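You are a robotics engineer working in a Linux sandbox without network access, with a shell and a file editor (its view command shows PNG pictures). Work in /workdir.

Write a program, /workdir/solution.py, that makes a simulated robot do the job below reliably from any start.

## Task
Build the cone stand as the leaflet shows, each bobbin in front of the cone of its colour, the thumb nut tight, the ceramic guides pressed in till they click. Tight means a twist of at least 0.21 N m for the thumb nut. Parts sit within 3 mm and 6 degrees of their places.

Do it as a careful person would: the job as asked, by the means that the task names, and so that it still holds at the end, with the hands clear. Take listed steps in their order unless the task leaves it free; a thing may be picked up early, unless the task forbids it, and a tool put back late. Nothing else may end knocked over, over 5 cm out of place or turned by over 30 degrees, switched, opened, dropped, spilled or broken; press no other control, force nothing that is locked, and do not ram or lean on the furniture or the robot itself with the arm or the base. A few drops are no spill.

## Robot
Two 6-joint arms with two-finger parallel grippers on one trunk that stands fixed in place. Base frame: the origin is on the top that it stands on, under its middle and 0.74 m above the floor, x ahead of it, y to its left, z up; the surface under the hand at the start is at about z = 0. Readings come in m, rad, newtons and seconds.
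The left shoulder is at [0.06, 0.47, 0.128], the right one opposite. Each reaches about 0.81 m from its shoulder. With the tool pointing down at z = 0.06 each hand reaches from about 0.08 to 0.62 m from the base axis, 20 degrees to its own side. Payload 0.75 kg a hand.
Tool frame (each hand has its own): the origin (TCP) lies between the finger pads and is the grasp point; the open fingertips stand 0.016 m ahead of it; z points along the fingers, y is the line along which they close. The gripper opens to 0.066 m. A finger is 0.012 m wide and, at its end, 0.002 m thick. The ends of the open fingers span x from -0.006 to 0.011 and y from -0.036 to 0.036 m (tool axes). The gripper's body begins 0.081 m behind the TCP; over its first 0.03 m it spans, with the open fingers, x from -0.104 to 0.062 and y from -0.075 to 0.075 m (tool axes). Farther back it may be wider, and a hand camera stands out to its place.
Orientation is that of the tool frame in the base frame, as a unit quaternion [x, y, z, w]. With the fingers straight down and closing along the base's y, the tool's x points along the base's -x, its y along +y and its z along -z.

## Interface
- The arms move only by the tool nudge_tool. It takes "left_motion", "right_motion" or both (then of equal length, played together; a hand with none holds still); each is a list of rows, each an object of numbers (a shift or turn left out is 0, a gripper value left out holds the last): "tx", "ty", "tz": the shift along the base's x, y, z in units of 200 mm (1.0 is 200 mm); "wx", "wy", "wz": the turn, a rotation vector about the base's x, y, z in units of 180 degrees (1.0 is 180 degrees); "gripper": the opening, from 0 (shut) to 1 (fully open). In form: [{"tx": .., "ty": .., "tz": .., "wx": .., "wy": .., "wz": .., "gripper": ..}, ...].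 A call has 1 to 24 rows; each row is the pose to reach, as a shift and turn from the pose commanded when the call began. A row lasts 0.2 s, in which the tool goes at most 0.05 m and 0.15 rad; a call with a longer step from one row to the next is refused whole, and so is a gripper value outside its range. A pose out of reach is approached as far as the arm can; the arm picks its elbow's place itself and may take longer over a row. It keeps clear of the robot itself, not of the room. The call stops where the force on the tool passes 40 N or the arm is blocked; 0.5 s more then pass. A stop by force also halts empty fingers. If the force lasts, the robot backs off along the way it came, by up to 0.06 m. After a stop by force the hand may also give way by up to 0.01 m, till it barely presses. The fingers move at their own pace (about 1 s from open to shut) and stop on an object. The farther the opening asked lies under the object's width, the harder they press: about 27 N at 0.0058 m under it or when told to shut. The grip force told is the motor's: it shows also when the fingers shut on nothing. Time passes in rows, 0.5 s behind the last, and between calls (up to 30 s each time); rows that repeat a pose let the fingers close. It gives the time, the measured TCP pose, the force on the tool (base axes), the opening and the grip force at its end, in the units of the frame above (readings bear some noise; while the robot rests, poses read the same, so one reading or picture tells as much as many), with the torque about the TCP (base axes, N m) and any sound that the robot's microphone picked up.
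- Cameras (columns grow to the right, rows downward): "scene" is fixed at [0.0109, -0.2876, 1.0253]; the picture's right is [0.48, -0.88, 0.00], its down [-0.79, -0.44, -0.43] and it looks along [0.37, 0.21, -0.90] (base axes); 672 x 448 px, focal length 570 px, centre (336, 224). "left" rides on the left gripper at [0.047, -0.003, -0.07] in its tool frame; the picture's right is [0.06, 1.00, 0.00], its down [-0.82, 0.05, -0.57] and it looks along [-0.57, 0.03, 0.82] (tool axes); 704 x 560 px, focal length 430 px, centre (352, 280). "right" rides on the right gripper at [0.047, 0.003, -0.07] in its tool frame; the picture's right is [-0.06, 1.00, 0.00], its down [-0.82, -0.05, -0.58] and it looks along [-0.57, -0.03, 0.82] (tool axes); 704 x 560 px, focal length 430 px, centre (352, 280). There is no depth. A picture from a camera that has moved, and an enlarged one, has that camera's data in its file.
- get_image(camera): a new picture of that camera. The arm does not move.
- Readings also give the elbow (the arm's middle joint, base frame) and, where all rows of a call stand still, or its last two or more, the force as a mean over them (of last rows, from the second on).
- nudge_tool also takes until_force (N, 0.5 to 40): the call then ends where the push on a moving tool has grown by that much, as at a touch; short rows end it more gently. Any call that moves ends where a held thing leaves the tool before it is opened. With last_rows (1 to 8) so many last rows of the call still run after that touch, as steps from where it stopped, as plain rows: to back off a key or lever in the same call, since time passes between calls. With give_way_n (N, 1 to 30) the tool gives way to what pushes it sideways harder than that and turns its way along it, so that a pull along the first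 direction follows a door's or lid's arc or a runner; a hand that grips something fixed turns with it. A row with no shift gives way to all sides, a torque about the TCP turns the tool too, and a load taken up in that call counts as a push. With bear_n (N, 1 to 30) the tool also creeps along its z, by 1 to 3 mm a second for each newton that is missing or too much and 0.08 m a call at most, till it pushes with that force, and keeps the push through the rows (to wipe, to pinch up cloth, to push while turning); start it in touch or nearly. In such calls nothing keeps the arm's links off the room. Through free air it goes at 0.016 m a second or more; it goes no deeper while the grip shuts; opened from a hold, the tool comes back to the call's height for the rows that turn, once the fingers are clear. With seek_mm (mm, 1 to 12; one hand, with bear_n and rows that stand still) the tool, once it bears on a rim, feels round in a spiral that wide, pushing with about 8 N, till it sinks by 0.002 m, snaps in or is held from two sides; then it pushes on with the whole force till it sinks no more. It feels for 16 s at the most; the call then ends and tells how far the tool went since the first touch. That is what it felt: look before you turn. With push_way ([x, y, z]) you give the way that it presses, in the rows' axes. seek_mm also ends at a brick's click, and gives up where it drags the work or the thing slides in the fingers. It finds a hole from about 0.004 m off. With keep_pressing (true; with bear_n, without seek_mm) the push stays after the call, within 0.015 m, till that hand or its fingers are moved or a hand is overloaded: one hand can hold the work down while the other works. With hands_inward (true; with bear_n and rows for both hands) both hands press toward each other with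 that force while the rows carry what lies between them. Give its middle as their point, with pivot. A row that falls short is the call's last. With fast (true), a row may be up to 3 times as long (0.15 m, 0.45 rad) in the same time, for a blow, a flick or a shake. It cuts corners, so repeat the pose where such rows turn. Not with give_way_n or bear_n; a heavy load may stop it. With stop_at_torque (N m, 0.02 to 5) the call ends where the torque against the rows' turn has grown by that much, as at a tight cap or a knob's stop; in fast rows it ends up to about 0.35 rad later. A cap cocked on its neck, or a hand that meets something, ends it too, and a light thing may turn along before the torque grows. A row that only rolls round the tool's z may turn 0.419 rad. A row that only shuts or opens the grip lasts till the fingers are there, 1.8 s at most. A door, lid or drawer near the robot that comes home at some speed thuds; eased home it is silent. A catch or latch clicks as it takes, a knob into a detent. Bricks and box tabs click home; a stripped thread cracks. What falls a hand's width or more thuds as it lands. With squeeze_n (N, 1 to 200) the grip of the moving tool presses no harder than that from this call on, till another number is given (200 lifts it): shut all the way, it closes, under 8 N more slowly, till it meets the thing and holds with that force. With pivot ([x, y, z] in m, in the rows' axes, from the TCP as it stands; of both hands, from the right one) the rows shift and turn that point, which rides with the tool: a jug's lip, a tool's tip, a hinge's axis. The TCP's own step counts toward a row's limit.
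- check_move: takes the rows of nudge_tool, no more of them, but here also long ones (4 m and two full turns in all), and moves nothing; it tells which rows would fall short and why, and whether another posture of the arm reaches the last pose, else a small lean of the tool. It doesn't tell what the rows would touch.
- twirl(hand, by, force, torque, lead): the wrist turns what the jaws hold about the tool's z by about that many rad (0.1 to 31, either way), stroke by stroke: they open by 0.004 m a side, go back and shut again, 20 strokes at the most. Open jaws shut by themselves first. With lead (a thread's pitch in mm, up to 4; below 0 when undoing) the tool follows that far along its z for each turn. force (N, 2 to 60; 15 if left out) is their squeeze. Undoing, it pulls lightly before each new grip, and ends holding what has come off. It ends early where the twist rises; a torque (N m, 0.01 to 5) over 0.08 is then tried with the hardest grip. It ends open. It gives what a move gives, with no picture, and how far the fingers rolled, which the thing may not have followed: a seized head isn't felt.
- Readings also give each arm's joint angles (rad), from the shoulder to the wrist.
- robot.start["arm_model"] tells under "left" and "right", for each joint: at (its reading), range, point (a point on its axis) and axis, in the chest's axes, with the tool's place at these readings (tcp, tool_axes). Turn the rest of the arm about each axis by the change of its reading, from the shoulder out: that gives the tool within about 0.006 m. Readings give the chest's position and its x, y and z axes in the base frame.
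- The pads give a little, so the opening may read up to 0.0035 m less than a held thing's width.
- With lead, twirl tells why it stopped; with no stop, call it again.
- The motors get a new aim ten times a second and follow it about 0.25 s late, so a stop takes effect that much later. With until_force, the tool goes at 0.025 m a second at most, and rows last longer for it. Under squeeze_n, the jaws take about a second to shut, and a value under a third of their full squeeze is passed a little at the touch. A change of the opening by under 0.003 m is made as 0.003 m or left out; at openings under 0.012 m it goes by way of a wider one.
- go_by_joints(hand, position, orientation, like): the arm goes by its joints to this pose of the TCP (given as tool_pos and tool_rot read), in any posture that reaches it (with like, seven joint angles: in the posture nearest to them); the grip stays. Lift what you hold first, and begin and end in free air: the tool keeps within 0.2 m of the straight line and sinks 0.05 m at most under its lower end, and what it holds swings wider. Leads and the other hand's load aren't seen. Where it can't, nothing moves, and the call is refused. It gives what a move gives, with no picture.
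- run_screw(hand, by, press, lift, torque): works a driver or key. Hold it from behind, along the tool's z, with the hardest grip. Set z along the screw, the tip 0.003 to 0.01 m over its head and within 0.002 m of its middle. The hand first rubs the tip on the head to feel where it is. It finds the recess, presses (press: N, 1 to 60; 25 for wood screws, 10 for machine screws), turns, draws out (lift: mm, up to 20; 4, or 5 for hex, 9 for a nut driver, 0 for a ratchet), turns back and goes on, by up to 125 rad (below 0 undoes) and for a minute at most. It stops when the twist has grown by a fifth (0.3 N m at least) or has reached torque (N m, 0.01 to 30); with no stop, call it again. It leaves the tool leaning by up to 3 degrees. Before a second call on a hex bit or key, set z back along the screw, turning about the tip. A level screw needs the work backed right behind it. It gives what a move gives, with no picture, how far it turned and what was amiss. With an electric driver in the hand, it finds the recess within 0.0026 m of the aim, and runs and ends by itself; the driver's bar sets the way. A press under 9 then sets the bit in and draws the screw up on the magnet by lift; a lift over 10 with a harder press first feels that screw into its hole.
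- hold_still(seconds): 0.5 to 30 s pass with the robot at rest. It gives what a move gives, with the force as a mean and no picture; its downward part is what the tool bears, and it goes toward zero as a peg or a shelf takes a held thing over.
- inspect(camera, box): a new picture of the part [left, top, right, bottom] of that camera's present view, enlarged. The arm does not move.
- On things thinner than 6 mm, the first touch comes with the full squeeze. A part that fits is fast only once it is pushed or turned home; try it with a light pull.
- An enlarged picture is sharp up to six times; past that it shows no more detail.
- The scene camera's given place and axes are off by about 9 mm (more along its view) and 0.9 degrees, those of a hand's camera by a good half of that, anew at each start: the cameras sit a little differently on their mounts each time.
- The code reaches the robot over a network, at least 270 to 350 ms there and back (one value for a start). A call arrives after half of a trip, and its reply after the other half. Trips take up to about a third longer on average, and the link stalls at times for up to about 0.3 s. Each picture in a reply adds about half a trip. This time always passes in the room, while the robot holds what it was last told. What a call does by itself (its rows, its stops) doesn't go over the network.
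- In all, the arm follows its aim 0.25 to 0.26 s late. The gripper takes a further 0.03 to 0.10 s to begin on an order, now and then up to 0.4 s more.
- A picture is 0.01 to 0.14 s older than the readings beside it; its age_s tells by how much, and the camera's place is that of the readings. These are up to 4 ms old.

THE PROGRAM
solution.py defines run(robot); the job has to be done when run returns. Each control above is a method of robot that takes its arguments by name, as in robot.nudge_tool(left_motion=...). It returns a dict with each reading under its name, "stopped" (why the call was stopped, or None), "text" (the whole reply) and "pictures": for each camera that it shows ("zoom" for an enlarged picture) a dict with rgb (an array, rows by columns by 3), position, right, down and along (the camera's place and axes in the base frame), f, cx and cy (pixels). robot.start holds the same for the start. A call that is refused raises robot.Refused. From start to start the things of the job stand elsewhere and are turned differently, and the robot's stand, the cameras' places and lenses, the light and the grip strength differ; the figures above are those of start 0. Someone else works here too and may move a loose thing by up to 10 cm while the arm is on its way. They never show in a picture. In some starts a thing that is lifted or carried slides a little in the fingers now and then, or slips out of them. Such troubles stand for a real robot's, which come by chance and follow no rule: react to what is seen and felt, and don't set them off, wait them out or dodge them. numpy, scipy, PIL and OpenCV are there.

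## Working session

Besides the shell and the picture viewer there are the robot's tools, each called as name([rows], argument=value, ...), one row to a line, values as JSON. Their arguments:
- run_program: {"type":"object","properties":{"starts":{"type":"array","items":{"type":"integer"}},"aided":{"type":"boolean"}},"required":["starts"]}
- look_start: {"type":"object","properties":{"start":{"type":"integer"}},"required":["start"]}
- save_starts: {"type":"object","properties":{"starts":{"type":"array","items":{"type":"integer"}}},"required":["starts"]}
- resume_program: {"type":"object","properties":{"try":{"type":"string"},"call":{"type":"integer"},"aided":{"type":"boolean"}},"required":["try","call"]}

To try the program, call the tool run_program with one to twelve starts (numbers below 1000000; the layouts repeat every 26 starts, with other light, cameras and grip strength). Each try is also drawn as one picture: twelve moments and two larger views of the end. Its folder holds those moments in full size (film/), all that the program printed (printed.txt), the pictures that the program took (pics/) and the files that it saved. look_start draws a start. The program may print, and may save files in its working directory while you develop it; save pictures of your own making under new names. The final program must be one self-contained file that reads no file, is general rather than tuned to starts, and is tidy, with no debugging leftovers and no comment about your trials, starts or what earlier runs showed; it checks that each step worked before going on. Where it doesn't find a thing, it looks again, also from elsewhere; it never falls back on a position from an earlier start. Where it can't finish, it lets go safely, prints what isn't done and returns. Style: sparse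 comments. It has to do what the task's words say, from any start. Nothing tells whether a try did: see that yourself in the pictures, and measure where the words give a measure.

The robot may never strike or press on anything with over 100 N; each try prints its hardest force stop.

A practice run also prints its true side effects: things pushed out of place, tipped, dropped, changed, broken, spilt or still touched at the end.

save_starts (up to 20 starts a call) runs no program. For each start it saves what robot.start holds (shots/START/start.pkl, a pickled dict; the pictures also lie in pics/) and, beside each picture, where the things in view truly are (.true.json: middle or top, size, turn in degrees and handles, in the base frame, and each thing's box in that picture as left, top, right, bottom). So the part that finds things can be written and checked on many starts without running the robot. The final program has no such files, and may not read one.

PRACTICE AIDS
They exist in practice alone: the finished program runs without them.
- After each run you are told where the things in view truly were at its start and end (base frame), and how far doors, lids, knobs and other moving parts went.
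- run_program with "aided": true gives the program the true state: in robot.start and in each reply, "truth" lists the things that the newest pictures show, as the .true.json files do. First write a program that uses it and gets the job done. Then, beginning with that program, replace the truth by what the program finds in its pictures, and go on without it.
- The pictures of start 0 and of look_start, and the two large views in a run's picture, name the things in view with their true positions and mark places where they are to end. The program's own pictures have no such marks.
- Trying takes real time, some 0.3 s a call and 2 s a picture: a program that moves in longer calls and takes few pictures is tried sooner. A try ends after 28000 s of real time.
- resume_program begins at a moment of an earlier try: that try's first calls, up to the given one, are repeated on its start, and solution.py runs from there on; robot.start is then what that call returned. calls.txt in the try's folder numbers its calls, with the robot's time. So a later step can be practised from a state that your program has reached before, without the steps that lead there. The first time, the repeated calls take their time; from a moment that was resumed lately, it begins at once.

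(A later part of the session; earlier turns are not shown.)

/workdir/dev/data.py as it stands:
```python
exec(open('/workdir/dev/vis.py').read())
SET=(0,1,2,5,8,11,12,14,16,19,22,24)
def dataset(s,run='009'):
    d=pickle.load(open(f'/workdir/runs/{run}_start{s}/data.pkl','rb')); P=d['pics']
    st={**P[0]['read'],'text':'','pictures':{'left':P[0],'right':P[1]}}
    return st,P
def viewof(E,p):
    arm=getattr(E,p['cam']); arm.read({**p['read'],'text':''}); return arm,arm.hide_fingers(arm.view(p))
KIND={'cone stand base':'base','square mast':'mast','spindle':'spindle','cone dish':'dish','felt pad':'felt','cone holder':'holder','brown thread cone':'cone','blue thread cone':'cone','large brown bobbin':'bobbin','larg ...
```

```bash
cd /workdir; cat runs/036_start249/printed.txt | head -50; grep -n "checkpoint" runs/036_start249/log.txt; awk '/checkpoint spindle1/,/checkpoint dish0/' runs/036_start249/log.txt | head -70
```

```text
[156] >> nudge_tool stopped in row 10 (left hand): the held thing left the tool; the commanded  None
[156] the spindle slipped in the fingers; trying again
[273] the dish does not show where it should be; trying again
[314] the dish does not show where it should be; trying again
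[321] >> nudge_tool stopped in row 3 (right hand): the force on the tool passed its limit at 46 None
[322] >> nudge_tool stopped in row 4 (right hand): the force on the tool passed its limit at 48 None
[324] >> nudge_tool stopped in row 3 (right hand): the force on the tool passed its limit at 49 None
[326] >> nudge_tool stopped in row 4 (right hand): the force on the tool passed its limit at 55 None
[326] the fingers do not get round the dish; trying again
[336] the dish does not show where it should be; trying again
[343] the dish does not show where it should be; trying again
[350] >> nudge_tool stopped in row 4 (right hand): the force on the tool passed its limit at 40 None
[351] >> nudge_tool stopped in row 4 (right hand): the force on the tool passed its limit at 40 None
[352] >> nudge_tool stopped in row 5 (right hand): the force on the tool passed its limit at 40 None
[355] >> nudge_tool stopped in row 4 (right hand): the force on the tool passed its limit at 52 None
[355] the fingers do not get round the dish; trying again
[370] the dish does not show where it should be; trying again
[390] >> nudge_tool stopped in row 3 (right hand): the force on the tool passed its limit at 48 None
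[391] >> nudge_tool stopped in row 4 (right hand): the force on the tool passed its limit at 42 None
[392] >> nudge_tool stopped in row 3 (right hand): the force on the tool passed its limit at 43 None
[393] >> nudge_tool stopped in row 4 (right hand): the force on the tool passed its limit at 40 None
[395] >> nudge_tool stopped in row 5 (right hand): the force on the tool passed its limit at 54 None
[395] the fingers do not get round the dish; trying again
[490] the dish does not show where it should be; trying again
[596] the fingers do not get round the dish; trying again
[598] Stopped: the dish could not be fitted
[599] Not done: dish 1 is not fitted; dish 2 is not fitted; felt 1 is not fitted; felt 2 is not fitted; holder 1 is not fitted; holder 2 is not fitted; cone 1 is not fitted; cone 2 is not fitted; mast 1 is not fitted; guide arm 1 is not fitted; washer 1 is not fitted; nut 1 is not fitted; guide 1 is not fitted; guide 2 is not fitted
18:== checkpoint base call 23 cpu 14 00:37:42
37:== checkpoint bobbin0 call 46 cpu 19 00:38:42
75:== checkpoint bobbin1 call 79 cpu 28 00:40:05
106:== checkpoint spindle0 call 107 cpu 34 00:41:07
147:== checkpoint spindle1 call 141 cpu 40 00:42:18
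269:== checkpoint dish0 call 221 cpu 122 00:48:09
== checkpoint spindle1 call 141 cpu 40 00:42:18
  [143] track 0.89 z2.5 0.4s left92 spin77 cone92 cone79
    off [171.9 125.9  -4.9] tilt 0.1
plan spindle left Seat tilt 15 take -43 at [438.  88.  62.] 0.1s
  [145] track 0.83 z1.2 0.1s left89 spin79
      146 go miss [ 0.8 -0.3 -4.1] [0.  0.2 0.1] F [ 7. -7.  1.] 24.4
      147 go miss [ 0.   0.9 -0.2] [ 0.3  0.  -0.1] F [-1.  1. -3.] 24.4
  [148] track 0.86 z1.2 0.2s left91 spin81
      149 go miss [-0.5 -0.7 -0.1] [-0.   0.2  0.3] F [-0.  0. -0.] 24.4
      150 go miss [-0.8  0.1 -2.2] [ 0.1  0.1 -0.3] F [ 6. -6. -0.] 24.4
      151 go miss [-0.8  0.8  0. ] [0.2 0.2 0. ] F [-2.  1. -4.] 24.4
      152 go miss [ 0.8 -0.9  1.4] [-0.3 -0.3  0.1] F [ 1. -1. -1.] 24.4
      153 go miss [-0.7 -0.2  0.2] [-0.1  0.1 -0. ] F [0. 1. 0.] 24.4
  154 grip 8.6
!! >> nudge_tool stopped in row 10 (left hand): the held thing left the tool; the commanded  None
!! the spindle slipped in the fingers; trying again
  157 grip 0.0
  158 grip 18.1
  [161] track 0.77 z2.0 1.3s base69 righ91 bobb80 bobb77 mast76 wash58 nut79 MISS left tray 0.07 MISS spindle 0.07
   [162] trials spindle n6 1.9s [(np.float64(0.23), 90), (np.float64(0.14), 96)]
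   [162] trials spindle n6 0.9s [(np.float64(0.27), 121), (np.float64(0.07), 45)]
   [162] try_part spindle at [335. -56.  20.] 3.9s
   [163] trials spindle n6 1.8s [(np.float64(0.36), 90), (np.float64(0.27), 90)]
   [163] trials spindle n6 0.9s [(np.float64(0.22), 60), (np.float64(0.22), 115)]
   [163] try_part spindle at [343.   8.  20.] 4.1s
   [164] trials spindle n4 0.9s [(np.float64(0.5), 90), (np.float64(0.48), 90), (np.float64(0.36), 3)]
   [164] trials spindle n6 0.5s [(np.float64(0.34), 99), (np.float64(0.29), 90), (np.float64(0.22), 35), (np.float64(0.11), 60)]
   [164] try_part spindle at [397. -78.  20.] 2.0s
  [164] not found spindle
   [165] trials spindle n6 2.0s []
   [165] trials spindle n6 1.4s [(np.float64(0.27), 60)]
   [165] try_part spindle at [337. -54.  20.] 4.5s
   [166] trials spindle n6 2.0s [(np.float64(0.35), 90), (np.float64(0.16), 90)]
   [166] trials spindle n6 1.0s [(np.float64(0.21), 120)]
   [166] try_part spindle at [341.  12.  20.] 4.2s
   [167] trials spindle n5 1.0s [(np.float64(0.47), 90), (np.float64(0.46), 90), (np.float64(0.4), 87)]
   [167] trials spindle n6 0.4s [(np.float64(0.37), 16), (np.float64(0.25), 91), (np.float64(0.17), 44), (np.float64(0.08), 128)]
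   [167] try_part spindle at [395. -82.  20.] 2.1s
  [167] not found spindle
  [169] track 0.74 z2.1 1.0s base72 righ92 bobb70 bobb57 mast76 guid74 wash41 nut77 guid59 guid63 spin87 MISS spindle 0.11
   [170] trials spindle n6 2.8s []
   [170] trials spindle n6 1.3s []
   [170] try_part spindle at [335. -40.  20.] 5.7s
   [171] trials spindle n6 1.3s [(np.float64(0.3), 90), (np.float64(0.22), 90), (np.float64(0.18), 90), (np.float64(0.07), 90)]
   [171] trials spindle n6 0.6s [(np.float64(0.28), 130), (np.float64(-0.03), 130)]
   [171] try_part spindle at [393. -68.  20.] 2.8s
   [172] trials spindle n6 1.0s []
   [172] trials spindle n5 0.5s [(np.float64(0.36), 15)]
   [172] try_part spindle at [ 427. -124.   20.] 2.4s
  [172] not found spindle
  [174] wide try [('base', 0.8), ('left tray', 0.04), ('right tray', 0.94)]
  [174] track 0.81 z1.5 5.9s base80 righ94 bobb85 bobb79 mast72 wash72 nut70 guid65 guid65 spin89 MISS left tray 0.13 MISS spindle 0.09 MISS dish 0.04 MISS felt -0.14 MISS cone 0.06
  [176] wide try [('left tray', -0.03)]
  [176] track 0.71 z2.0 4.0s base78 MISS left tray -0.06 MISS dish 0.01 MISS dish 0.00 MISS felt -0.14 MISS felt -0.12 MISS holder -0.04 MISS cone 0.03 MISS cone -0.13
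   [176] trials left tray n3 1.0s [(np.float64(0.27), 0), (np.float64(0.22), 0), (np.float64(0.15), 0)]
  [176] not found left tray
  [178] wide try [('left tray', -0.08)]
  [178] track 0.74 z0.8 3.5s base76 MISS left tray -0.01 MISS dish 0.02 MISS dish -0.06 MISS felt -0.15 MISS felt -0.13 MISS holder -0.04 MISS holder -0.03 MISS cone 0.00 MISS cone -0.14
   [178] trials left tray n2 0.3s [(np.float64(0.65), 0), (np.float64(0.29), 0)]
  [178] FOUND left tray [457.  30.  15.] tilt 0 wood
  [180] wide try [('base', 0.78), ('left tray', 0.24), ('right tray', 0.94)]
  [180] track 0.81 z1.8 6.4s base77 righ95 bobb83 bobb80 mast74 wash70 nut79 guid62 guid69 spin92 MISS left tray 0.30 MISS spindle 0.11 MISS dish 0.19 MISS dish 0.22 MISS felt 0.08 MISS felt -0.07 MISS holder 0.02 MISS holder 0.14 MISS cone -0.02
   [181] trials spindle n6 2.2s [(np.float64(0.4), 90), (np.float64(0.39), 90), (np.float64(0.31), 0), (np.float64(0.3), 93)]
   [181] trials spindle n6 1.3s [(np.float64(0.64), 13), (np.float64(0.27), 121), (np.float64(-0.06), 133)]
   [181] try_part spindle at [389. -76.  20.] 4.8s
  [181] FOUND spindle [359. -42.  64.] tilt 13 steel
    off [92.1  2.5 -1.3] tilt 13.4
plan spindle left Seat tilt 23 take -37 at [359. -42.  64.] 0.4s
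  [183] recheck moved spindle [-3.21  1.81  1.05] [1.43 0.62 0.08] score 0.86
  [183] wide try [('left tray', 0.06)]
```

```bash
cd /workdir; cat src/d_vision.py | sed -n 1,293p; cat src/c_belief.py
```

```text
# ---------------------------------------------------------------- pictures

class Body:
    """A shape at a pose, as a picture is compared with it. `spread` maps a fit's unknowns to its shift and turn."""

    def __init__(self, shape, T, spread=None, traced=True):
        self.shape, self.T, self.spread, self.traced = shape, T.copy(), spread, traced
        self.support = self.seen = self.weakest = 0.0


class View:
    BINS = 8

    def __init__(self, picture, camera):
        self.rgb = np.ascontiguousarray(picture['rgb'])
        self.h, self.w = self.rgb.shape[:2]
        self.f, self.c = picture['f'], np.array([picture['cx'], picture['cy']]) - 0.5
        self.camera, self.T = camera, camera.T
        self.blocked = np.zeros((self.h, self.w), bool)
        self.smooth = cv2.GaussianBlur(np.log(self.rgb.astype(np.float32) + 40), (0, 0), 0.8)
        self.gx = cv2.Sobel(self.smooth, cv2.CV_32F, 1, 0, scale=1 / 8)
        self.gy = cv2.Sobel(self.smooth, cv2.CV_32F, 0, 1, scale=1 / 8)
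        self.floor = max(0.004, 1.6 * float(np.median(np.sqrt((self.gx[::3, ::3] ** 2 + self.gy[::3, ::3] ** 2).sum(2)))))
        self.maps = None

    def project(self, P):
        C = (np.asarray(P) - self.T[:3, 3]) @ self.T[:3, :3]
        return self.f * C[..., :2] / np.maximum(C[..., 2:], 1e-4) + self.c

    def rays(self, uv):
        d = (np.asarray(uv, float) - self.c) / self.f
        return np.concatenate([d, np.ones_like(d[..., :1])], -1) @ self.T[:3, :3].T

    def on_level(self, uv, z):
        d = self.rays(uv)
        return self.T[:3, 3] + d * (z - self.T[2, 3]) / np.minimum(d[..., 2:], -1e-3)

    def clear(self, uv, margin=3):
        x, y = np.rint(uv[..., 0]).astype(int), np.rint(uv[..., 1]).astype(int)
        inside = (x >= margin) & (x < self.w - margin) & (y >= margin) & (y < self.h - margin)
        return inside & ~self.blocked[np.clip(y, 0, self.h - 1), np.clip(x, 0, self.w - 1)]

    def distances(self):
        """Per edge direction, the distance in pixels to the nearest edge that runs that way."""
        if self.maps is None:
            xx, xy, yy = (self.gx ** 2).sum(2), (self.gx * self.gy).sum(2), (self.gy ** 2).sum(2)
            phi = 0.5 * np.arctan2(2 * xy, xx - yy)
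            size = np.sqrt(0.5 * (xx + yy + np.hypot(2 * xy, xx - yy))) * (300 / self.floor)
            size = np.minimum(size, 30000)
            edge = cv2.Canny((size * np.cos(phi)).astype(np.int16), (size * np.sin(phi)).astype(np.int16),
                             500, 1000, L2gradient=True) > 0
            ys, xs = np.nonzero(edge & ~self.blocked)
            self.maps = np.empty((self.BINS, self.h, self.w), np.float32)
            for k in range(self.BINS):
                near = np.abs(wrap(phi[ys, xs] - k * np.pi / self.BINS, np.pi)) < 0.9 * np.pi / self.BINS
                empty = np.ones((self.h, self.w), np.uint8)
                empty[ys[near], xs[near]] = 0
                self.maps[k] = np.minimum(cv2.distanceTransform(empty, cv2.DIST_L2, 3), 99)
        return self.maps

    def nearness(self, uv, normal, width):
        """How near each model point lies to an edge of its direction, 0 to 1."""
        k = np.rint(np.arctan2(normal[..., 1], normal[..., 0]) / np.pi * self.BINS).astype(int) % self.BINS
        x, y = np.rint(uv[..., 0]).astype(int), np.rint(uv[..., 1]).astype(int)
        d = self.distances()[k, np.clip(y, 0, self.h - 1), np.clip(x, 0, self.w - 1)]
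        return np.where(self.clear(uv, 1), 1 / (1 + (d / width) ** 2), 0.3)

    def edges_across(self, uv, normal, reach):
        """Along each normal: offsets of the edges found there and their strengths, 0 to 1."""
        d = np.arange(-reach - 1, reach + 1.01, 0.5, dtype=np.float32)
        at = (uv[:, None] + d[None, :, None] * normal[:, None]).astype(np.float32)
        gx, gy = (cv2.remap(g, at, None, cv2.INTER_CUBIC, borderMode=cv2.BORDER_REPLICATE) for g in (self.gx, self.gy))
        nx, ny = normal[:, None, None, 0], normal[:, None, None, 1]
        g = np.sqrt(((gx * nx + gy * ny) ** 2).sum(2))
        side = np.sqrt(((gy * nx - gx * ny) ** 2).sum(2))
        a, b, c = g[:, :-2], g[:, 1:-1], g[:, 2:]
        peak = (b >= a) & (b > c) & (side[:, 1:-1] < 0.6 * b + 0.5 * self.floor)
        offset = d[1:-1] + 0.25 * (a - c) / np.minimum(a - 2 * b + c, -1e-9) * peak
        b = np.maximum(b - 0.6 * self.floor, 0)
        return offset, peak * b / (b + 3 * self.floor)


def camera_pose(picture):
    R = np.column_stack([picture['right'], picture['down'], picture['along']])
    u, _, vt = np.linalg.svd(R)
    return pose(picture['position'], u @ vt)


def first_hit(bodies, eye, D):
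    best = np.full(len(D), np.inf)
    length2 = (D * D).sum(1)
    for b in bodies:
        c = apply(b.T, b.shape.centre) - eye
        close = np.flatnonzero(c @ c - (D @ c) ** 2 / length2 < b.shape.radius ** 2)
        if len(close):
            best[close] = np.minimum(best[close], b.shape.hit(apply(inv(b.T), eye), D[close] @ b.T[:3, :3]))
    return best


def trace(view, bodies, step=6, whole=False):
    """The edge points of the bodies that face the camera: place, tangent, weight and owner."""
    eye = view.T[:3, 3]
    found = [np.zeros((0, 8))]
    for i, b in enumerate(bodies):
        if b.traced:
            e = b.shape.edges(apply(inv(b.T), eye), step / view.f)
            P = apply(b.T, e[:, :3])
            keep = (view.clear(view.project(P)) | whole) & ((P - eye) @ view.T[:3, 2] > 0.02)
            found.append(np.c_[P, e[:, 3:6] @ b.T[:3, :3].T, e[:, 6], np.full(len(e), i)][keep])
    e = np.vstack(found)
    D = e[:, :3] - eye
    depth = np.linalg.norm(D, axis=1)
    across = np.cross(D, e[:, 3:6]) / depth[:, None]
    shown = np.linalg.norm(across, axis=1) > 0.25
    across = unit(across) * (depth * 0.7 / view.f)[:, None]
    limit = 1 - (1.5 * MM + 2 * depth / view.f) / depth
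    both = first_hit(bodies, eye, np.vstack([D + across, D - across])).reshape(2, -1)
    e = e[shown & (both.max(0) > limit)]
    return e[:, :3], e[:, 3:6], e[:, 6], e[:, 7].astype(int)


class Fit:
    """Moves the camera and the bodies, within their spreads, till the model's edges lie on the picture's."""

    def __init__(self, view, bodies, spread):
        self.view, self.bodies, self.spread = view, bodies, spread
        self.start = view.T.copy(), [b.T.copy() for b in bodies]
        self.z = np.zeros(spread.shape[1])
        self.score, self.cov = 0.0, np.eye(len(self.z))

    def put(self, z):
        self.z = z
        self.view.T = shifted(self.start[0], self.spread @ z)
        for b, T in zip(self.bodies, self.start[1]):
            if b.spread is not None:
                b.T = shifted(T, b.spread @ z)

    def sample(self, step):
        self.P, self.tangent, self.weight, self.owner = trace(self.view, self.bodies, step)
        self.local = np.zeros_like(self.P)
        for i in np.unique(self.owner):
            self.local[self.owner == i] = apply(inv(self.bodies[i].T), self.P[self.owner == i])

    def linearise(self):
        """Picture places, normals and the motion of each point with each unknown."""
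        view, P = self.view, self.P
        for i in np.unique(self.owner):
            P[self.owner == i] = apply(self.bodies[i].T, self.local[self.owner == i])
        R, eye = view.T[:3, :3], view.T[:3, 3]
        C = (P - eye) @ R
        lens = (R.T[None, :2] - C[:, :2, None] / C[:, 2, None, None] * R[:, 2]) * (view.f / C[:, 2])[:, None, None]
        t = unit(np.einsum('nij,nj->ni', lens, self.tangent))

        def motion(rows, origin):
            return np.concatenate([lens[rows], np.cross((P[rows] - origin)[:, None], lens[rows])], 2)

        J = -motion(slice(None), eye) @ self.spread
        for i in np.unique(self.owner):
            b, rows = self.bodies[i], self.owner == i
            if b.spread is not None:
                J[rows] += motion(rows, b.T[:3, 3]) @ b.spread
        return view.project(P), np.c_[-t[:, 1], t[:, 0]], J

    def search(self, seed, count=400, rounds=7):
        """A coarse search by chance over the whole spread. Returns a few different good guesses."""
        self.sample(9)
        if len(self.P) < 8:
            return [self.z]
        uv, normal, J = self.linearise()
        rng = np.random.default_rng(seed)
        pick = rng.permutation(len(uv))[:220]
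        uv, normal, J, w = uv[pick], normal[pick], J[pick], self.weight[pick] / self.weight[pick].sum()
        gain, axes = np.linalg.eigh(np.einsum('nik,nil->kl', J, J) / len(uv))
        gain = np.sqrt(np.maximum(gain, 1e-9))
        Z = rng.normal(size=(3 * count, len(self.z))) * 1.2 * (gain > 1.5) @ axes.T
        Z[0] = 0
        first = np.clip(0.4 * gain.max(), 2.0, 14)
        for width in np.geomspace(first, 1.5, rounds):
            moved = uv + (Z @ J.reshape(-1, len(self.z)).T).reshape(len(Z), -1, 2)
            score = self.view.nearness(moved, normal, width) @ w - 0.002 * ((Z + self.z) ** 2).sum(1)
            best = Z[np.argsort(-score)[:count // 10]]
            jitter = np.minimum(0.8 * width / gain, 0.7) * rng.normal(size=(count, len(self.z))) @ axes.T
            Z = np.vstack([best, best[(rng.random(count) ** 2 * len(best)).astype(int)] + jitter])
        guesses = []
        for z in best:
            if len(guesses) < 3 and all(norm((z - other) @ axes * gain) > 3 for other in guesses):
                guesses.append(z)
        return [self.z + z for z in guesses]

    def refine(self, widths=(3, 2, 1.4, 1, 0.8, 0.7)):
        for n, width in enumerate(widths):
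            if n % 3 == 0:
                self.sample(6)
            if len(self.P) < 6:
                self.score = 0.0
                for b in self.bodies:
                    b.support = b.seen = b.weakest = 0.0
                return self
            uv, normal, J = self.linearise()
            A = np.einsum('ni,nik->nk', normal, J)
            offset, strength = self.view.edges_across(uv, normal, np.ceil(2.5 * width + 1))
            dz, rows = np.zeros_like(self.z), np.arange(len(uv))
            for _ in range(3):
                like = strength ** 2 / (1 + ((offset - (A @ dz)[:, None]) / (1.3 * width)) ** 2) ** 2
                k = like.argmax(1)
                w = self.weight * like[rows, k] / 1.0 ** 2
                H = (A.T * w) @ A + np.eye(len(dz))
                dz = np.linalg.solve(H, A.T @ (w * offset[rows, k]) - self.z)
            self.put(self.z + dz)
        self.miss = offset[rows, k] - A @ dz
        self.uv, self.normal = uv + J @ dz, normal
        self.match = (strength > 0.2).astype(float) * np.exp(-0.5 * ((offset - (A @ dz)[:, None]) / 1.0) ** 2)
        self.match = self.match.max(1)
        self.cov = np.linalg.inv(H)
        for i, b in enumerate(self.bodies):
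            rows = self.owner == i
            b.seen = float(self.weight[rows].sum())
            b.support = float(self.match[rows] @ self.weight[rows] / (b.seen + 2))
            ways = (normal[rows] @ unit(np.array([[1, 0], [1, 1], [0, 1], [-1, 1]])).T) ** 4 * self.weight[rows, None]
            b.weakest = float((self.match[rows] @ ways / (ways.sum(0) + 1)).min())
        self.score = float(self.match @ self.weight / (self.weight.sum() + 2))
        return self

    def solve(self, tries=1, enough=0.8):
        results = []
        for seed in range(tries):
            if seed % 2:
                self.put(np.random.default_rng(seed).normal(size=len(self.z)))
            for z in self.search(seed):
                self.put(z)
                self.refine((3, 2, 1.2))
                results.append((self.score - 0.002 * self.z @ self.z, self.z))
            self.put(max(results, key=lambda r: r[0])[1])
            if self.refine((1.5, 1, 0.7)).score > enough:
                break
        return self


def tone(rgb):
    v = np.log(np.maximum(rgb, 0) + 10)
    return np.stack([v.mean(-1), v[..., 0] - v[..., 1], v[..., 2] - v[..., 1]], -1)


def likeness(tones, kind, name):
    """How well each tone meets a colour of this kind of thing, 0 to 1."""
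    def like(wanted):
        tolerance = np.array([0.45, 0.11, 0.13]) + 0.15 * np.abs(wanted) * (0, 1, 1)
        return np.exp(-0.5 * (((tones - wanted) / tolerance) ** 2).sum(-1))

    own = like(COLOURS[kind][name])
    return np.maximum(own, like(THREAD[name])) if kind == 'bobbin' else own


def surface_tones(view, bodies, body, count=10):
    """The tones of a grid of pixels that show this body."""
    corners = view.project(apply(body.T, body.shape.skin))
    low, high = np.clip(corners.min(0), 0, (view.w, view.h)), np.clip(corners.max(0), 0, (view.w, view.h))
    uv = np.stack(np.meshgrid(*np.linspace(low, high, count + 2)[1:-1].T), -1).reshape(-1, 2)
    uv = uv[view.clear(uv)]
    D, eye = view.rays(uv), view.T[:3, 3]
    own = first_hit([body], eye, D)
    uv = np.rint(uv[np.isfinite(own) & (own <= first_hit(bodies, eye, D))]).astype(int)
    return tone(np.exp(view.smooth[uv[:, 1], uv[:, 0]]) - 40)


def scan(view, shape, poses, tile, width, painted):
    """Slides the shape about each pose by up to half a tile. Returns the poses at which edges and colour fit, best first."""
    def paint(uv):
        x, y = np.rint(np.clip(uv, 0, (view.w - 1, view.h - 1))).astype(int).T
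        return painted[y, x].T

    inside = shape.skin[np.random.default_rng(0).permutation(len(shape.skin))[:24]] * 0.75 + 0.25 * shape.centre
    results = []
    for T in poses:
        depth = norm(apply(T, shape.centre) - view.T[:3, 3])
        line = spaced(-tile / 2, tile / 2, 1.2 * width * depth / view.f)
        shifts = np.stack(np.meshgrid(line, line, 0.0), -1).reshape(-1, 1, 3)
        uv = view.project(apply(T, inside) + shifts)
        clear = view.clear(uv, 1)
        colour = np.where(clear, paint(uv), 0.3).mean(1) * (clear.mean(1) > 0.25)
        shifts, colour = shifts[colour > 0.33], colour[colour > 0.33]
        if not len(colour):
            continue
        P, tangent, weight, _ = trace(view, [Body(shape, T)], max(6, 0.12 * shape.radius * view.f / depth), whole=True)
        if len(P) < 8:
            continue
        normal = unit(view.project(P + MM * tangent) - view.project(P))[:, ::-1] * (-1, 1)
        uv = view.project(P + shifts)
        contrast = np.abs(paint(uv + 1.3 * width * normal) - paint(uv - 1.3 * width * normal))
        edges = view.nearness(uv, normal, width) + np.where(view.clear(uv, 1), contrast, 0.1)
        score = edges @ weight / weight.sum() + 0.4 * colour
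        results.append((score.max(), pose(shifts[score.argmax(), 0]) @ T))
    return sorted(results, key=lambda r: -r[0])
# ---------------------------------------------------------------- what is believed

def doubt(shift, turn=0.0, pivot=(0, 0, 0)):
    """The covariance of a pose that may be off by so many mm and degrees, turning about a point beside its origin."""
    L = np.diag(np.r_[np.ones(3) * shift * MM, np.ones(3) * turn * DEG])
    L[:3, 3:] = cross_matrix(pivot) @ L[3:, 3:]
    return L @ L.T


class Belief:
    """One Kalman filter over the errors of all frames: joints, hands, cameras and things."""

    def __init__(self):
        self.frames, self.P = [], np.zeros((0, 0))

    def add(self, frame):
        self.frames.append(frame)
        self.P = np.pad(self.P, (0, 6))
        return slice(len(self.P) - 6, len(self.P))

    def factor(self, H):
        """Writes the errors H x as L z with z of unit spread; G z is then the error of all frames."""
        scale = np.tile(np.repeat([1.0, 0.05], 3), len(H) // 6)[:, None]
        PH = self.P @ (H * scale).T
        value, axes = np.linalg.eigh(H * scale @ PH)
        keep = value > (0.01 * MM) ** 2
        size, axes = np.sqrt(value[keep]), axes[:, keep]
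        return axes * size / scale, PH @ axes / size

    def update(self, G, z, cov):
        step = G @ z
        for frame in self.frames:
            frame.correct(step[frame.slot])
        self.P -= G @ (np.eye(len(z)) - cov) @ G.T


class Frame:
    """A pose that rides on a parent. Its error is a shift and a turn in the parent's axes."""

    def __init__(self, belief, parent, local, cov):
        self.belief, self.slot = belief, belief.add(self)
        self.reset(parent, local, cov)

    def reset(self, parent, local, cov):
        self.parent, self.local = parent, local.copy()
        self.fade(0.0, cov)

    def fade(self, kept, cov):
        P = self.belief.P
        P[self.slot] *= kept
        P[:, self.slot] *= kept
        P[self.slot, self.slot] += cov

    def loosen(self, cov):
        self.fade(1.0, cov)

    def tie(self, M):
        """Adds M x to this frame's error."""
        P = self.belief.P
        P[self.slot] += M @ P
        P[:, self.slot] += P @ M.T

    def correct(self, step):
        self.local = shifted(self.local, step)

    @property
    def T(self):
        return self.local if self.parent is None else self.parent.T @ self.local

    def motion(self, point):
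        """How a point on this frame moves and turns with the errors of all frames."""
        if self.parent is None:
            M, R = np.zeros((6, len(self.belief.P))), np.eye(3)
        else:
            M, R = self.parent.motion(point), self.parent.T[:3, :3]
        M[:, self.slot] += np.block([[R, cross_matrix(self.T[:3, 3] - point) @ R], [0 * R, R]])
        return M

    def rides_on(self, frame):
        return self is frame or (isinstance(self.parent, Frame) and self.parent.rides_on(frame))


class Thing(Frame):
    def __init__(self, belief, kind):
        super().__init__(belief, None, np.eye(4), doubt(0))
        self.kind, self.shape = kind, SHAPES.get(kind)
        self.large = kind in ('base', 'left tray', 'right tray')
        self.known = self.fitted = self.sought = False
        self.colour = self.arm = self.home = None
        self.support = 0.0

    def put(self, T, cov, parent=None):
        self.reset(parent, T if parent is None else inv(parent.T) @ T, cov)
        self.known = True

    def at(self, x=0.0, y=0.0, z=0.0):
        return apply(self.T, np.array([x, y, z]) * MM)

    @property
    def axis(self):
        return self.T[:3, 2]

    @property
    def middle(self):
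        return apply(self.T, self.shape.centre)
```

```bash
cd /workdir; cat dev/off.py; cat dev/x6.py; cat dev/x7.py; cat dev/edit.py; ls runs/037_start249 runs/037_start249/pics | head -30; cat runs/037_start249/printed.txt; cat dev/sim.py
```

```text
exec(open('/workdir/dev/vis.py').read())
import types
def load(path):
    m=types.ModuleType('sol'); m.__dict__.update(globals())
    class Rec:
        def __setstate__(s,d): s.__dict__.update(d)
    m.Rec=Rec; sys.modules['sol']=m
    job=pickle.load(open(path,'rb'))
    for t in job.things: t.shape=SHAPES[t.kind]
    return job
def picture(path):
    p=json.load(open(path[:-4]+'.json')); p['rgb']=cv2.imread(path)[:,:,::-1].copy(); return p
def pic_of(run,call):
    calls=[int(l.split()[0]) for l in open(f'/workdir/runs/{run}/calls.txt') if 'get_image' in l or 'inspect' in l]
    pics=sorted(glob.glob(f'/workdir/runs/{run}/pics/*.png'),key=lambda p:int(p.split('/')[-1].split('_')[0]))[3:]
    return pics[calls.index(call)]
def hunt_state(path):
    m=types.ModuleType('sol'); m.__dict__.update(globals())
    class Rec:
        def __setstate__(s,d): s.__dict__.update(d)
    m.Rec=Rec; sys.modules['sol']=m
    J,i,centre,radius,T,name,rgb,f,c=pickle.load(open(path,'rb'))
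    for t in J.things: t.shape=SHAPES[t.kind]
    A=getattr(J,name); v=A.hide_fingers(View({'rgb':rgb,'f':f,'cx':c[0]+.5,'cy':c[1]+.5},A.camera))
    return J,A,J.things[i],centre,radius,v
def pic_of(run,call):
    calls=[int(l.split()[0]) for l in open(f'/workdir/runs/{run}/calls.txt') if 'get_image' in l or 'inspect' in l]
    pics=sorted(glob.glob(f'/workdir/runs/{run}/pics/*.png'),key=lambda p:int(p.split('/')[-1].split('_')[0]))
    return pics[calls.index(call)-len(calls)]
def loop(robot,ck,kind,side,n=24):
    job=restore(robot,ck)
    parent, places, z, entry, drop = SEATS[kind]
    seat = Seat(job.placed[parent, side if parent == 'spindle' else 0], *places[side], z, entry, drop); part=job.part_for(kind,side)
    L=job.fetch(part,seat); s=np.sign(L.shoulder[1])
    rng=np.random.default_rng(0); off=lambda:np.round(apply(inv(seat.at()),part.T[:3,3])*1e3,1)
    for k in range(n):
        axes=job.bring(L,seat); L.go(job.aim(L,seat,seat.entry+.01,axes),.008); job.see_load(L); c=job.robot.n
        job.line_up(L,seat,axes); a=off(); c=job.robot.n-c
        job.dip(L,seat,0); print('IN ' if off()[2]<entry-3 else 'rim',c,a,off())
        L.go(job.aim(L,seat,seat.entry+.02,axes),.008,learn=False)
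        job.travel(L,pose((rng.uniform(0,.1),s*rng.uniform(0.1,.2),.04))@L.tool)
exec(open('/workdir/dev/x6.py').read())
def run(robot): loop(robot,'/workdir/runs/036_start240/ck/0101_spindle0.pkl','spindle',0)
def sub(path, old, new, count=1):
    path='/workdir/src/'+path.replace('.py','')+'.py' if '/' not in path else path
    s=open(path).read()
    assert s.count(old)>=1, (path, old)
    open(path,'w').write(s.replace(old,new,count))
def between(path,a,b,new):
    path='/workdir/src/'+path.replace('.py','')+'.py' if '/' not in path else path
    s=open(path).read(); i=s.index(a); j=s.index(b,i) if b else len(s)
    open(path,'w').write(s[:i]+new+s[j:])
runs/037_start249:
calls.txt
ck
film
film.png
l.png
log.txt
ov
pics
printed.txt
s.png
solution.py

runs/037_start249/pics:
189_left.json
189_left.png
190_scene.json
190_scene.png
[0] {'left_tool_pos': [0.4375, 0.0934, 0.128], 'left_tool_rot': [0.439, 0.891, -0.021, 0.113], 'left_ft_force': [-0.9, -0.1, -3.7], 'left_torque': [-0.1, -0.14, 0.03], 'left_opening': 0.0086, 'left_grip_force': 33.5, 'left_joint angles': [0.798, 0.48, 0.0, 1.239, -0.04, 1.196, -0.108], 'left_elbow': [0.194, 0.333, 0.367]}
[0] t: 302.1
left_tool_pos: [0.4377, 0.0935, 0.1287]
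left_tool_rot: [0.439, 0.891, -0.021, 0.114]
left_ft_force: [2.3, -1.9, -2.6]
left_mean force: [1.46, -2.18, -2.24]
left_torque: [0.03, -0.06, 0.01]
left_opening: 0.0086
left_grip_force: 32.9
left_joint angles: [0.798, 0.478, 0.0, 1.239, -0.04, 1.196, -0.108]
left_elbow: [0.193, 0.3331, 0.367]
right_tool_pos: [0.2326, -0.4297, 0.2637]
right_tool_rot: [-0.029, 0.999, -0.019, 0.027]
right_ft_force: [0.9, -0.2, 0.1]
right_mean force: [0.2, -0.05, 0.1]
right_torque: [-0.01, 0.01, 0.0]
right_opening: 0.0659
right_grip_force: 0.0
right_joint angles: [
"""kinematic dry run: no pictures, perfect belief; tests planning and routing"""
exec(open('/workdir/dev/vis.py').read()); sys.path.insert(0,'/workdir/dev'); from lay import truth
exec(open('/workdir/dev/data.py').read().split('def dataset')[0].split('\n',1)[1]); 
KIND={'cone stand base':'base','square mast':'mast','spindle':'spindle','cone dish':'dish','felt pad':'felt','cone holder':'holder','brown thread cone':'cone','blue thread cone':'cone','large brown bobbin':'bobbin','large blue bobbin':'bobbin','guide arm':'guide arm','thick washer':'washer','thumb nut':'nut'}
rng=np.random.default_rng(0); OUT=[]; J=None
def follow(self,path,grip=None,learn=True,**k):
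    if grip is not None: self.opening=grip
    if learn:
        r=min(J.way_room(self,q,self.opening) for q in path[len(path)//6:len(path)*5//6+1]) if len(path)>8 else 1
        if r<-0.003 and J.moving: OUT.append(f'HIT{r*1e3:.0f}')
    self.q=path[-1]+rng.normal(size=6)*.0007; self.parked=False; self.command=self.fk(self.q)
def grip(self,opening,**k): self.opening=opening if opening>0 else J.width
Arm.follow=follow; Arm.grip=grip
class V: pass
class Dry(Job):
    moving=False; width=.028
    def refresh(s,arm): v=V(); v.shown=list(s.things); return v
    def glance(s,*a): pass
    def travel(s,*a):
        s.moving=True
        try: return super().travel(*a)
        finally: s.moving=False
    def see_load(s,arm):
        if rng.random()<.15: arm.load.local=pose(TIP)@shifted(np.eye(4),rng.normal(size=6)*[.001,0,.001,0,.03,0])@pose(-TIP)@arm.load.local
    def take_up(s,arm,part): s.width=HOLDS[part.kind][1]*MM; super().take_up(arm,part)
    def choose(s,part,seat,f):
        t=time.time(); r=super().choose(part,seat,f); h=r[1][0]
        OUT.append(f'{part.kind[:3]}{np.arctan2(-h[2,0],-h[2,2])/DEG:.0f}'+('' if r[0] is part.arm else '*')+('' if r[2] is seat else '>up' if r[2].T[2,2]>.9 else '>lie')+('' if r[1][1]>.01 else 't')+(f'({time.time()-t:.0f}s)' if time.time()-t>5 else ''))
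        return r
    def screw_down(s,arm,nut,seat): nut.put(seat.at(),doubt(0),seat.parent); s.open_and_rise(s.right,.043); return .3
    def press(s,arm,g,seat): super().press(arm,g,seat); arm.clicked=True
    def slide_base(s,way): s.width=.028; super().slide_base(way); s.base.put(way[-1],doubt(0)); OUT.append(f'slide{len(way)*8}')
def print_(*a): OUT.append('['+' '.join(map(str,a)).replace('; trying again','')+']')
import builtins; print=print_
def world(s):
    global J
    st=pickle.load(open(f'/workdir/shots/{s}/start.pkl','rb')); J=Dry(Fake(st))
    T=truth(s); g=lambda n:[t for t in T if n in t['name']]
    b=g('base')[0]; J.base.put(flat_pose(*b['centre'][:2],0,b['yaw']*DEG),doubt(0)); J.base.arm=J.right
    sp=sorted(g('spindle'),key=lambda t:t['centre'][0])[0]; L=flat_pose(*sp['centre'][:2],0,(sp['yaw']-90)*DEG)@pose((0,.09,0))
    m=g('mast')[0]; R=flat_pose(*m['centre'][:2],0,(m['yaw']+90)*DEG)@pose((-.075,.07,0))
    used=set()
    for arm,X in ((J.left,L),(J.right,R)):
        tray=J.trays[arm]; tray.put(X,doubt(0)); tray.arm=arm; rest=[]
        for n,(kind,x,y,z,turn) in enumerate(TRAYS[tray.kind]):
            p=J.add(kind); p.arm=arm; p.home=(x,y,z); p.put(X@flat_pose(x*MM,y*MM,z*MM,turn*DEG),doubt(0),tray); p.colour=SIDES[n%2] if kind=='cone' else SIDES[1-n%2]
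            c=[i for i,t in enumerate(T) if KIND.get(t['name'])==kind and norm(t['centre']-p.middle)<.005]
            if c: used.add(c[0])
            else: rest.append(p)
        for p in rest:
            c=[i for i,t in enumerate(T) if KIND.get(t['name'])==p.kind and i not in used]
            if c:
                t=T[c[0]]; used.add(c[0])
                if t['tilt']>60: p.put(resting(p.shape,rng.uniform(-3.14,3.14),TILTS[p.kind][1]*DEG,*t['centre'][:2],J.level_at(*t['centre'][:2])),doubt(0))
                else: p.put(pose(t['centre']-p.shape.centre),doubt(0))
    J.back=max(J.back,max(apply(t.T,t.shape.skin)[:,0].max() for t in J.known())+.005)
    for a in J.arms: a.follow(J.lifted(a,a.q,.26) or [a.q],a.FULL)
    return J
def scatter(p,reach=.1,lie=.6):
    for _ in range(200):
        x,y=p.middle[:2]+rng.uniform(-reach,reach,2); tilts=TILTS.get(p.kind,(0,)); tilt=rng.choice(tilts[1:]) if len(tilts)>1 and (rng.random()<lie or p.kind in SLENDER) else 0
        T=resting(p.shape,rng.uniform(-3.14,3.14),tilt*DEG,x,y,J.level_at(x,y))
        if J.room(apply(T,p.shape.skin)+EZ*.002,ignore=[p])>.0015: p.put(T,doubt(0)); OUT.append(f'<{p.kind} {x:.2f} {y:.2f} {tilt:.0f}>'); return
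if __name__=='__main__':
  mode=sys.argv[1]; rng=np.random.default_rng(int(sys.argv[2]))
  for s in [int(a) for a in sys.argv[3:]] or range(26):
    t0=time.time(); OUT.clear(); world(s)
    loose=[t for t in J.things if not t.large]
    if mode=='g':
        for p in loose:
            if p.kind in('guide','holder'): scatter(p,.1,.8)
    if mode=='r':
        for i in rng.permutation(len(loose))[:4]: scatter(loose[i],.12)
    try: J.place_base(); OUT.append(f'c{J.base_cost(J.base.T):.2f}'); J.build()
    except (Lost,Trouble) as e: OUT.append(f'STOP {e}')
    J.withdraw()
    o=[x for i,x in enumerate(OUT) if i==0 or x!=OUT[i-1] or x[0]!='[']
    builtins.print(s,f'{time.time()-t0:.0f}s',*o,flush=True)
```

View /workdir/runs/037_start249/l.png

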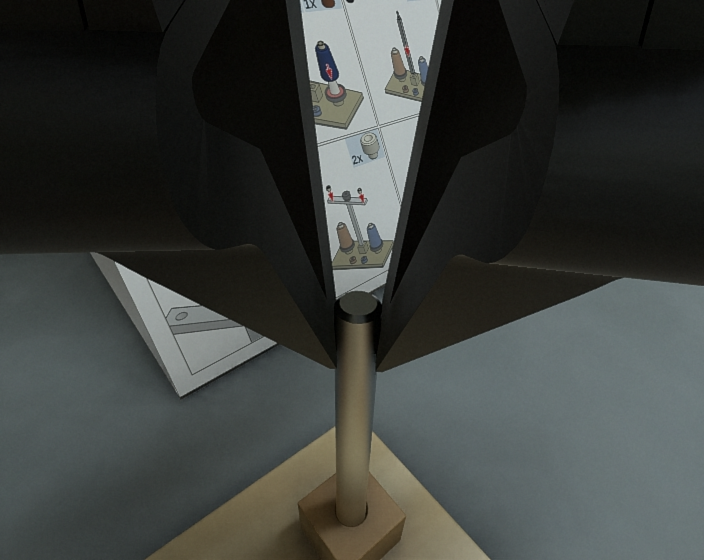

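```bash
cd /workdir; cat runs/036_start249/calls.txt | sed -n 150,160p | cut -c1-250; tail -12 runs/037_start249/solution.py
```

```text
150 291.2 s nudge_tool
151 292.7 s nudge_tool
152 294.1 s nudge_tool
153 295.7 s nudge_tool
154 297.4 s nudge_tool
155 299.2 s nudge_tool
156 302.4 s nudge_tool
157 303.7 s nudge_tool
158 305.4 s nudge_tool
159 307.2 s nudge_tool
160 309.5 s nudge_tool
    try:
        if path.endswith('base.pkl'): job.place_base()
        job.build()
    except (Trouble,Lost) as trouble: print(f'Stopped: {trouble}')
    job.withdraw(); print('undone',job.faults,job.todo)

def run(robot):
    s=robot.start
    print({k:v for k,v in s.items() if k.startswith('left_')})
    r=robot.get_image(camera='left'); cv2.imwrite('l.png',r['pictures']['left']['rgb'][::-1,::-1,::-1])
    r=robot.get_image(camera='scene'); cv2.imwrite('s.png',r['pictures']['scene']['rgb'][:,:,::-1])
    r=robot.hold_still(seconds=1); print(r['text'][:600])
```

```bash
cd /workdir; cat dev/wide.py; python3 dev/wide.py 036 | cut -c1-220 | grep -v 249 | head -60; sed -n 1,60p runs/036_start250/log.txt | cut -c1-200
```

```text
import sys,re,glob
for run in sys.argv[1:]:
  for d in sorted(glob.glob(f'/workdir/runs/{run}_start*')):
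    L=open(d+'/log.txt').read().split('\n'); phase='survey'; out=[]
    for i,l in enumerate(L):
        if l.startswith('== checkpoint'): phase=l.split()[2]
        if 'wide try' in l:
            a=re.findall(r"\('([a-z ]+)', (?:np.float64\()?(-?[\d.]+)",l); t=L[i+1]
            if 'track' not in t: continue
            got=[]
            for k,s in a:
                m=re.search(r' '+k[:4]+r'(\d+)',t.split('MISS')[0]); n=int(m.group(1)) if m else 0
                got.append((k[0],round(float(s)*100),n))
            acc=any(n>s+12 and n>60 for _,s,n in got)
            out.append((phase,l.split()[0],acc,got,t.split()[3]))
    print(d.split('/')[-1],len(out),'tries; accepted:',*[f"{p}{c}{z}"+''.join(f' {k}{s}>{n}' for k,s,n in g)+';' for p,c,acc,g,z in out if acc][:6])
036_start235 3 tries; accepted:
036_start236 3 tries; accepted: dish1[260]z1.2 b56>60 r52>81;
036_start239 15 tries; accepted: felt0[337]z2.6 b66>64 r41>82;
036_start240 2 tries; accepted:
036_start241 3 tries; accepted: survey[25]z2.3 b20>79 l89>89;
036_start246 3 tries; accepted: nut0[466]z2.3 b32>71 l92>82;
036_start250 20 tries; accepted: base[51]z6.9 b81>0 l5>84; spindle0[125]z5.9 b11>0 l9>94; spindle0[128]z5.1 b80>80 l11>89; spindle0[131]z4.3 b19>0 l9>95; spindle0[187]z5.3 b17>81 l16>85; spindle0[191]z3.7 b13>83;
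036_start251 4 tries; accepted: survey[11]z1.5 b38>65 r88>88; dish1[182]z1.3 b28>0 r63>87;
036_start252 1 tries; accepted:
036_start255 2 tries; accepted: holder0[271]z1.8 b89>71 r50>83;
036_start256 2 tries; accepted:
  [7] track 0.93 z2.2 0.0s 
   [7] trials base n8 2.4s [(np.float64(0.79), 0), (np.float64(0.71), 0), (np.float64(0.51), 0), (np.float64(0.5), 0)]
  [7] FOUND base [320. -80.  20.] tilt 0 olive
  [9] track 0.67 z1.7 0.2s base68
   [9] trials right tray n1 0.1s [(np.float64(0.77), 0)]
  [9] FOUND right tray [ 342. -335.   19.] tilt 0 wood
  [11] track 0.84 z1.5 0.5s base66 righ90 bobb74 mast85 guid86 wash78 nut81 MISS bobbin 0.05 MISS guide 0.16 MISS guide 0.24
   [12] trials bobbin n1 0.3s [(np.float64(0.75), 0), (np.float64(0.68), 1)]
   [12] try_part bobbin at [ 332. -352.   20.] 1.6s
  [12] FOUND bobbin [ 331. -350.   14.] tilt 0 blue
   [13] trials guide n2 0.6s [(np.float64(0.78), 90), (np.float64(0.69), 90), (np.float64(0.34), 90), (np.float64(0.26), 92)]
   [13] try_part guide at [ 318. -312.   20.] 2.3s
  [13] FOUND guide [ 315. -310.   18.] tilt 90 white
   [14] trials guide n2 0.5s [(np.float64(0.93), 0), (np.float64(0.83), 0), (np.float64(0.51), 180), (np.float64(0.45), 179)]
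   [14] try_part guide at [ 337. -239.   20.] 2.2s
  [14] FOUND guide [ 337. -237.   18.] tilt 0 white
  [16] track 0.77 z2.7 0.5s base59 righ93 bobb72 bobb76 guid87 wash70 nut80 guid54 guid70
  [19] track 0.56 z2.0 0.3s base58
   [19] trials left tray n2 0.4s [(np.float64(0.66), 0), (np.float64(0.66), 0)]
  [19] FOUND left tray [326. 192.  15.] tilt 0 wood
  [21] track 0.86 z6.0 0.8s left92 spin60 spin79 dish88 dish83 felt88 felt90 cone91 cone86 MISS holder 0.25 MISS holder 0.06
   [22] trials holder n3 0.4s []
   [22] trials holder n6 0.6s []
   [22] try_part holder at [261. 255.  20.] 3.1s
   [23] trials holder n4 1.3s []
   [23] trials holder n6 1.1s []
   [23] try_part holder at [327. 221.  20.] 4.8s
   [24] trials holder n0 0.0s []
   [24] trials holder n0 0.0s []
   [24] try_part holder at [415. 407.  20.] 1.1s
  [24] not found holder
  [26] track 0.86 z3.7 0.7s left87 spin77 dish90 dish94 felt83 felt89 cone89 cone92 MISS holder 0.10 MISS holder 0.08
   [27] trials holder n4 1.0s [(np.float64(0.31), 97), (np.float64(0.24), 24)]
   [27] trials holder n5 0.9s [(np.float64(0.82), 24), (np.float64(0.25), 23), (np.float64(0.23), 118)]
   [27] try_part holder at [260. 352.  20.] 3.8s
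  [27] FOUND holder [261. 353.  20.] tilt 24 white
   [28] trials holder n1 0.5s [(np.float64(0.9), 0), (np.float64(0.81), 0)]
   [28] try_part holder at [249. 259.  20.] 1.7s
  [28] FOUND holder [240. 261.  27.] tilt 0 white
  [30] wide try [('base', 0.12), ('left tray', 0.93)]
  [30] track 0.88 z1.8 1.3s left93 spin82 spin77 dish94 dish92 felt90 felt86 cone87 cone80 MISS base 0.18
== checkpoint base call 30 cpu 36 00:40:07
  [33] wide try [('base', 0.75), ('left tray', -0.03), ('right tray', 0.83)]
  [33] track 0.78 z2.4 3.5s base80 righ88 nut79 guid76 MISS left tray 0.16 MISS spindle 0.35 MISS felt -0.12 MISS cone 0.27 MISS cone 0.47
  [36] track 0.88 z1.2 0.7s left94 spin82 dish86 dish86 felt89 felt90 hold79 cone90 cone85 MISS base 0.35 MISS spindle 0.28
  [39] track 0.80 z1.3 0.3s base81
      40 go miss [-0.3 -2.9  2.1] [-0.2  0.  -0.4] F [-3. -4.  1.] 43.9
      41 go miss [ 0.6 -0.5  0.7] [-0.  -0.   0.1] F [-2. -5. -0.] 43.9
  42 grip 28.6
      43 go miss [21.8 -7.5 -7.1] [-0.1 -1.7 -1.3] F [22.  9. -4.] 28.6
      44 go miss [ 25.8 -13.   -7.4] [-1.1 -2.  -2.8] F [18. -0. -7.] 28.6
      45 go miss [20.6 -8.5 -7.8] [-1.2 -1.6 -2.2] F [16.  4. -3.] 28.6
      46 go miss [21.5 -9.3 -7.8] [-0.6 -1.6 -2.5] F [16. -0. -7.] 28.6
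  48 grip 45.5
  [51] wide try [('base', 0.81), ('left tray', 0.05)]
  [51] track 0.80 z6.9 4.7s left84 righ81 guid76 nut74 guid76 spin77 spin68 dish73 dish73 felt80 cone84 cone83 MISS base 0.36
   [51] trials base n2 0.5s [(np.float64(0.81), 0), (np.float64(0.54), 0)]
  [51] FOUND base [221. -60.  20.] tilt 0 olive
base [220.63 -59.8   -1.  ] -158.73 0.57
== checkpoint bobbin0 call 51 cpu 51 00:41:13
```

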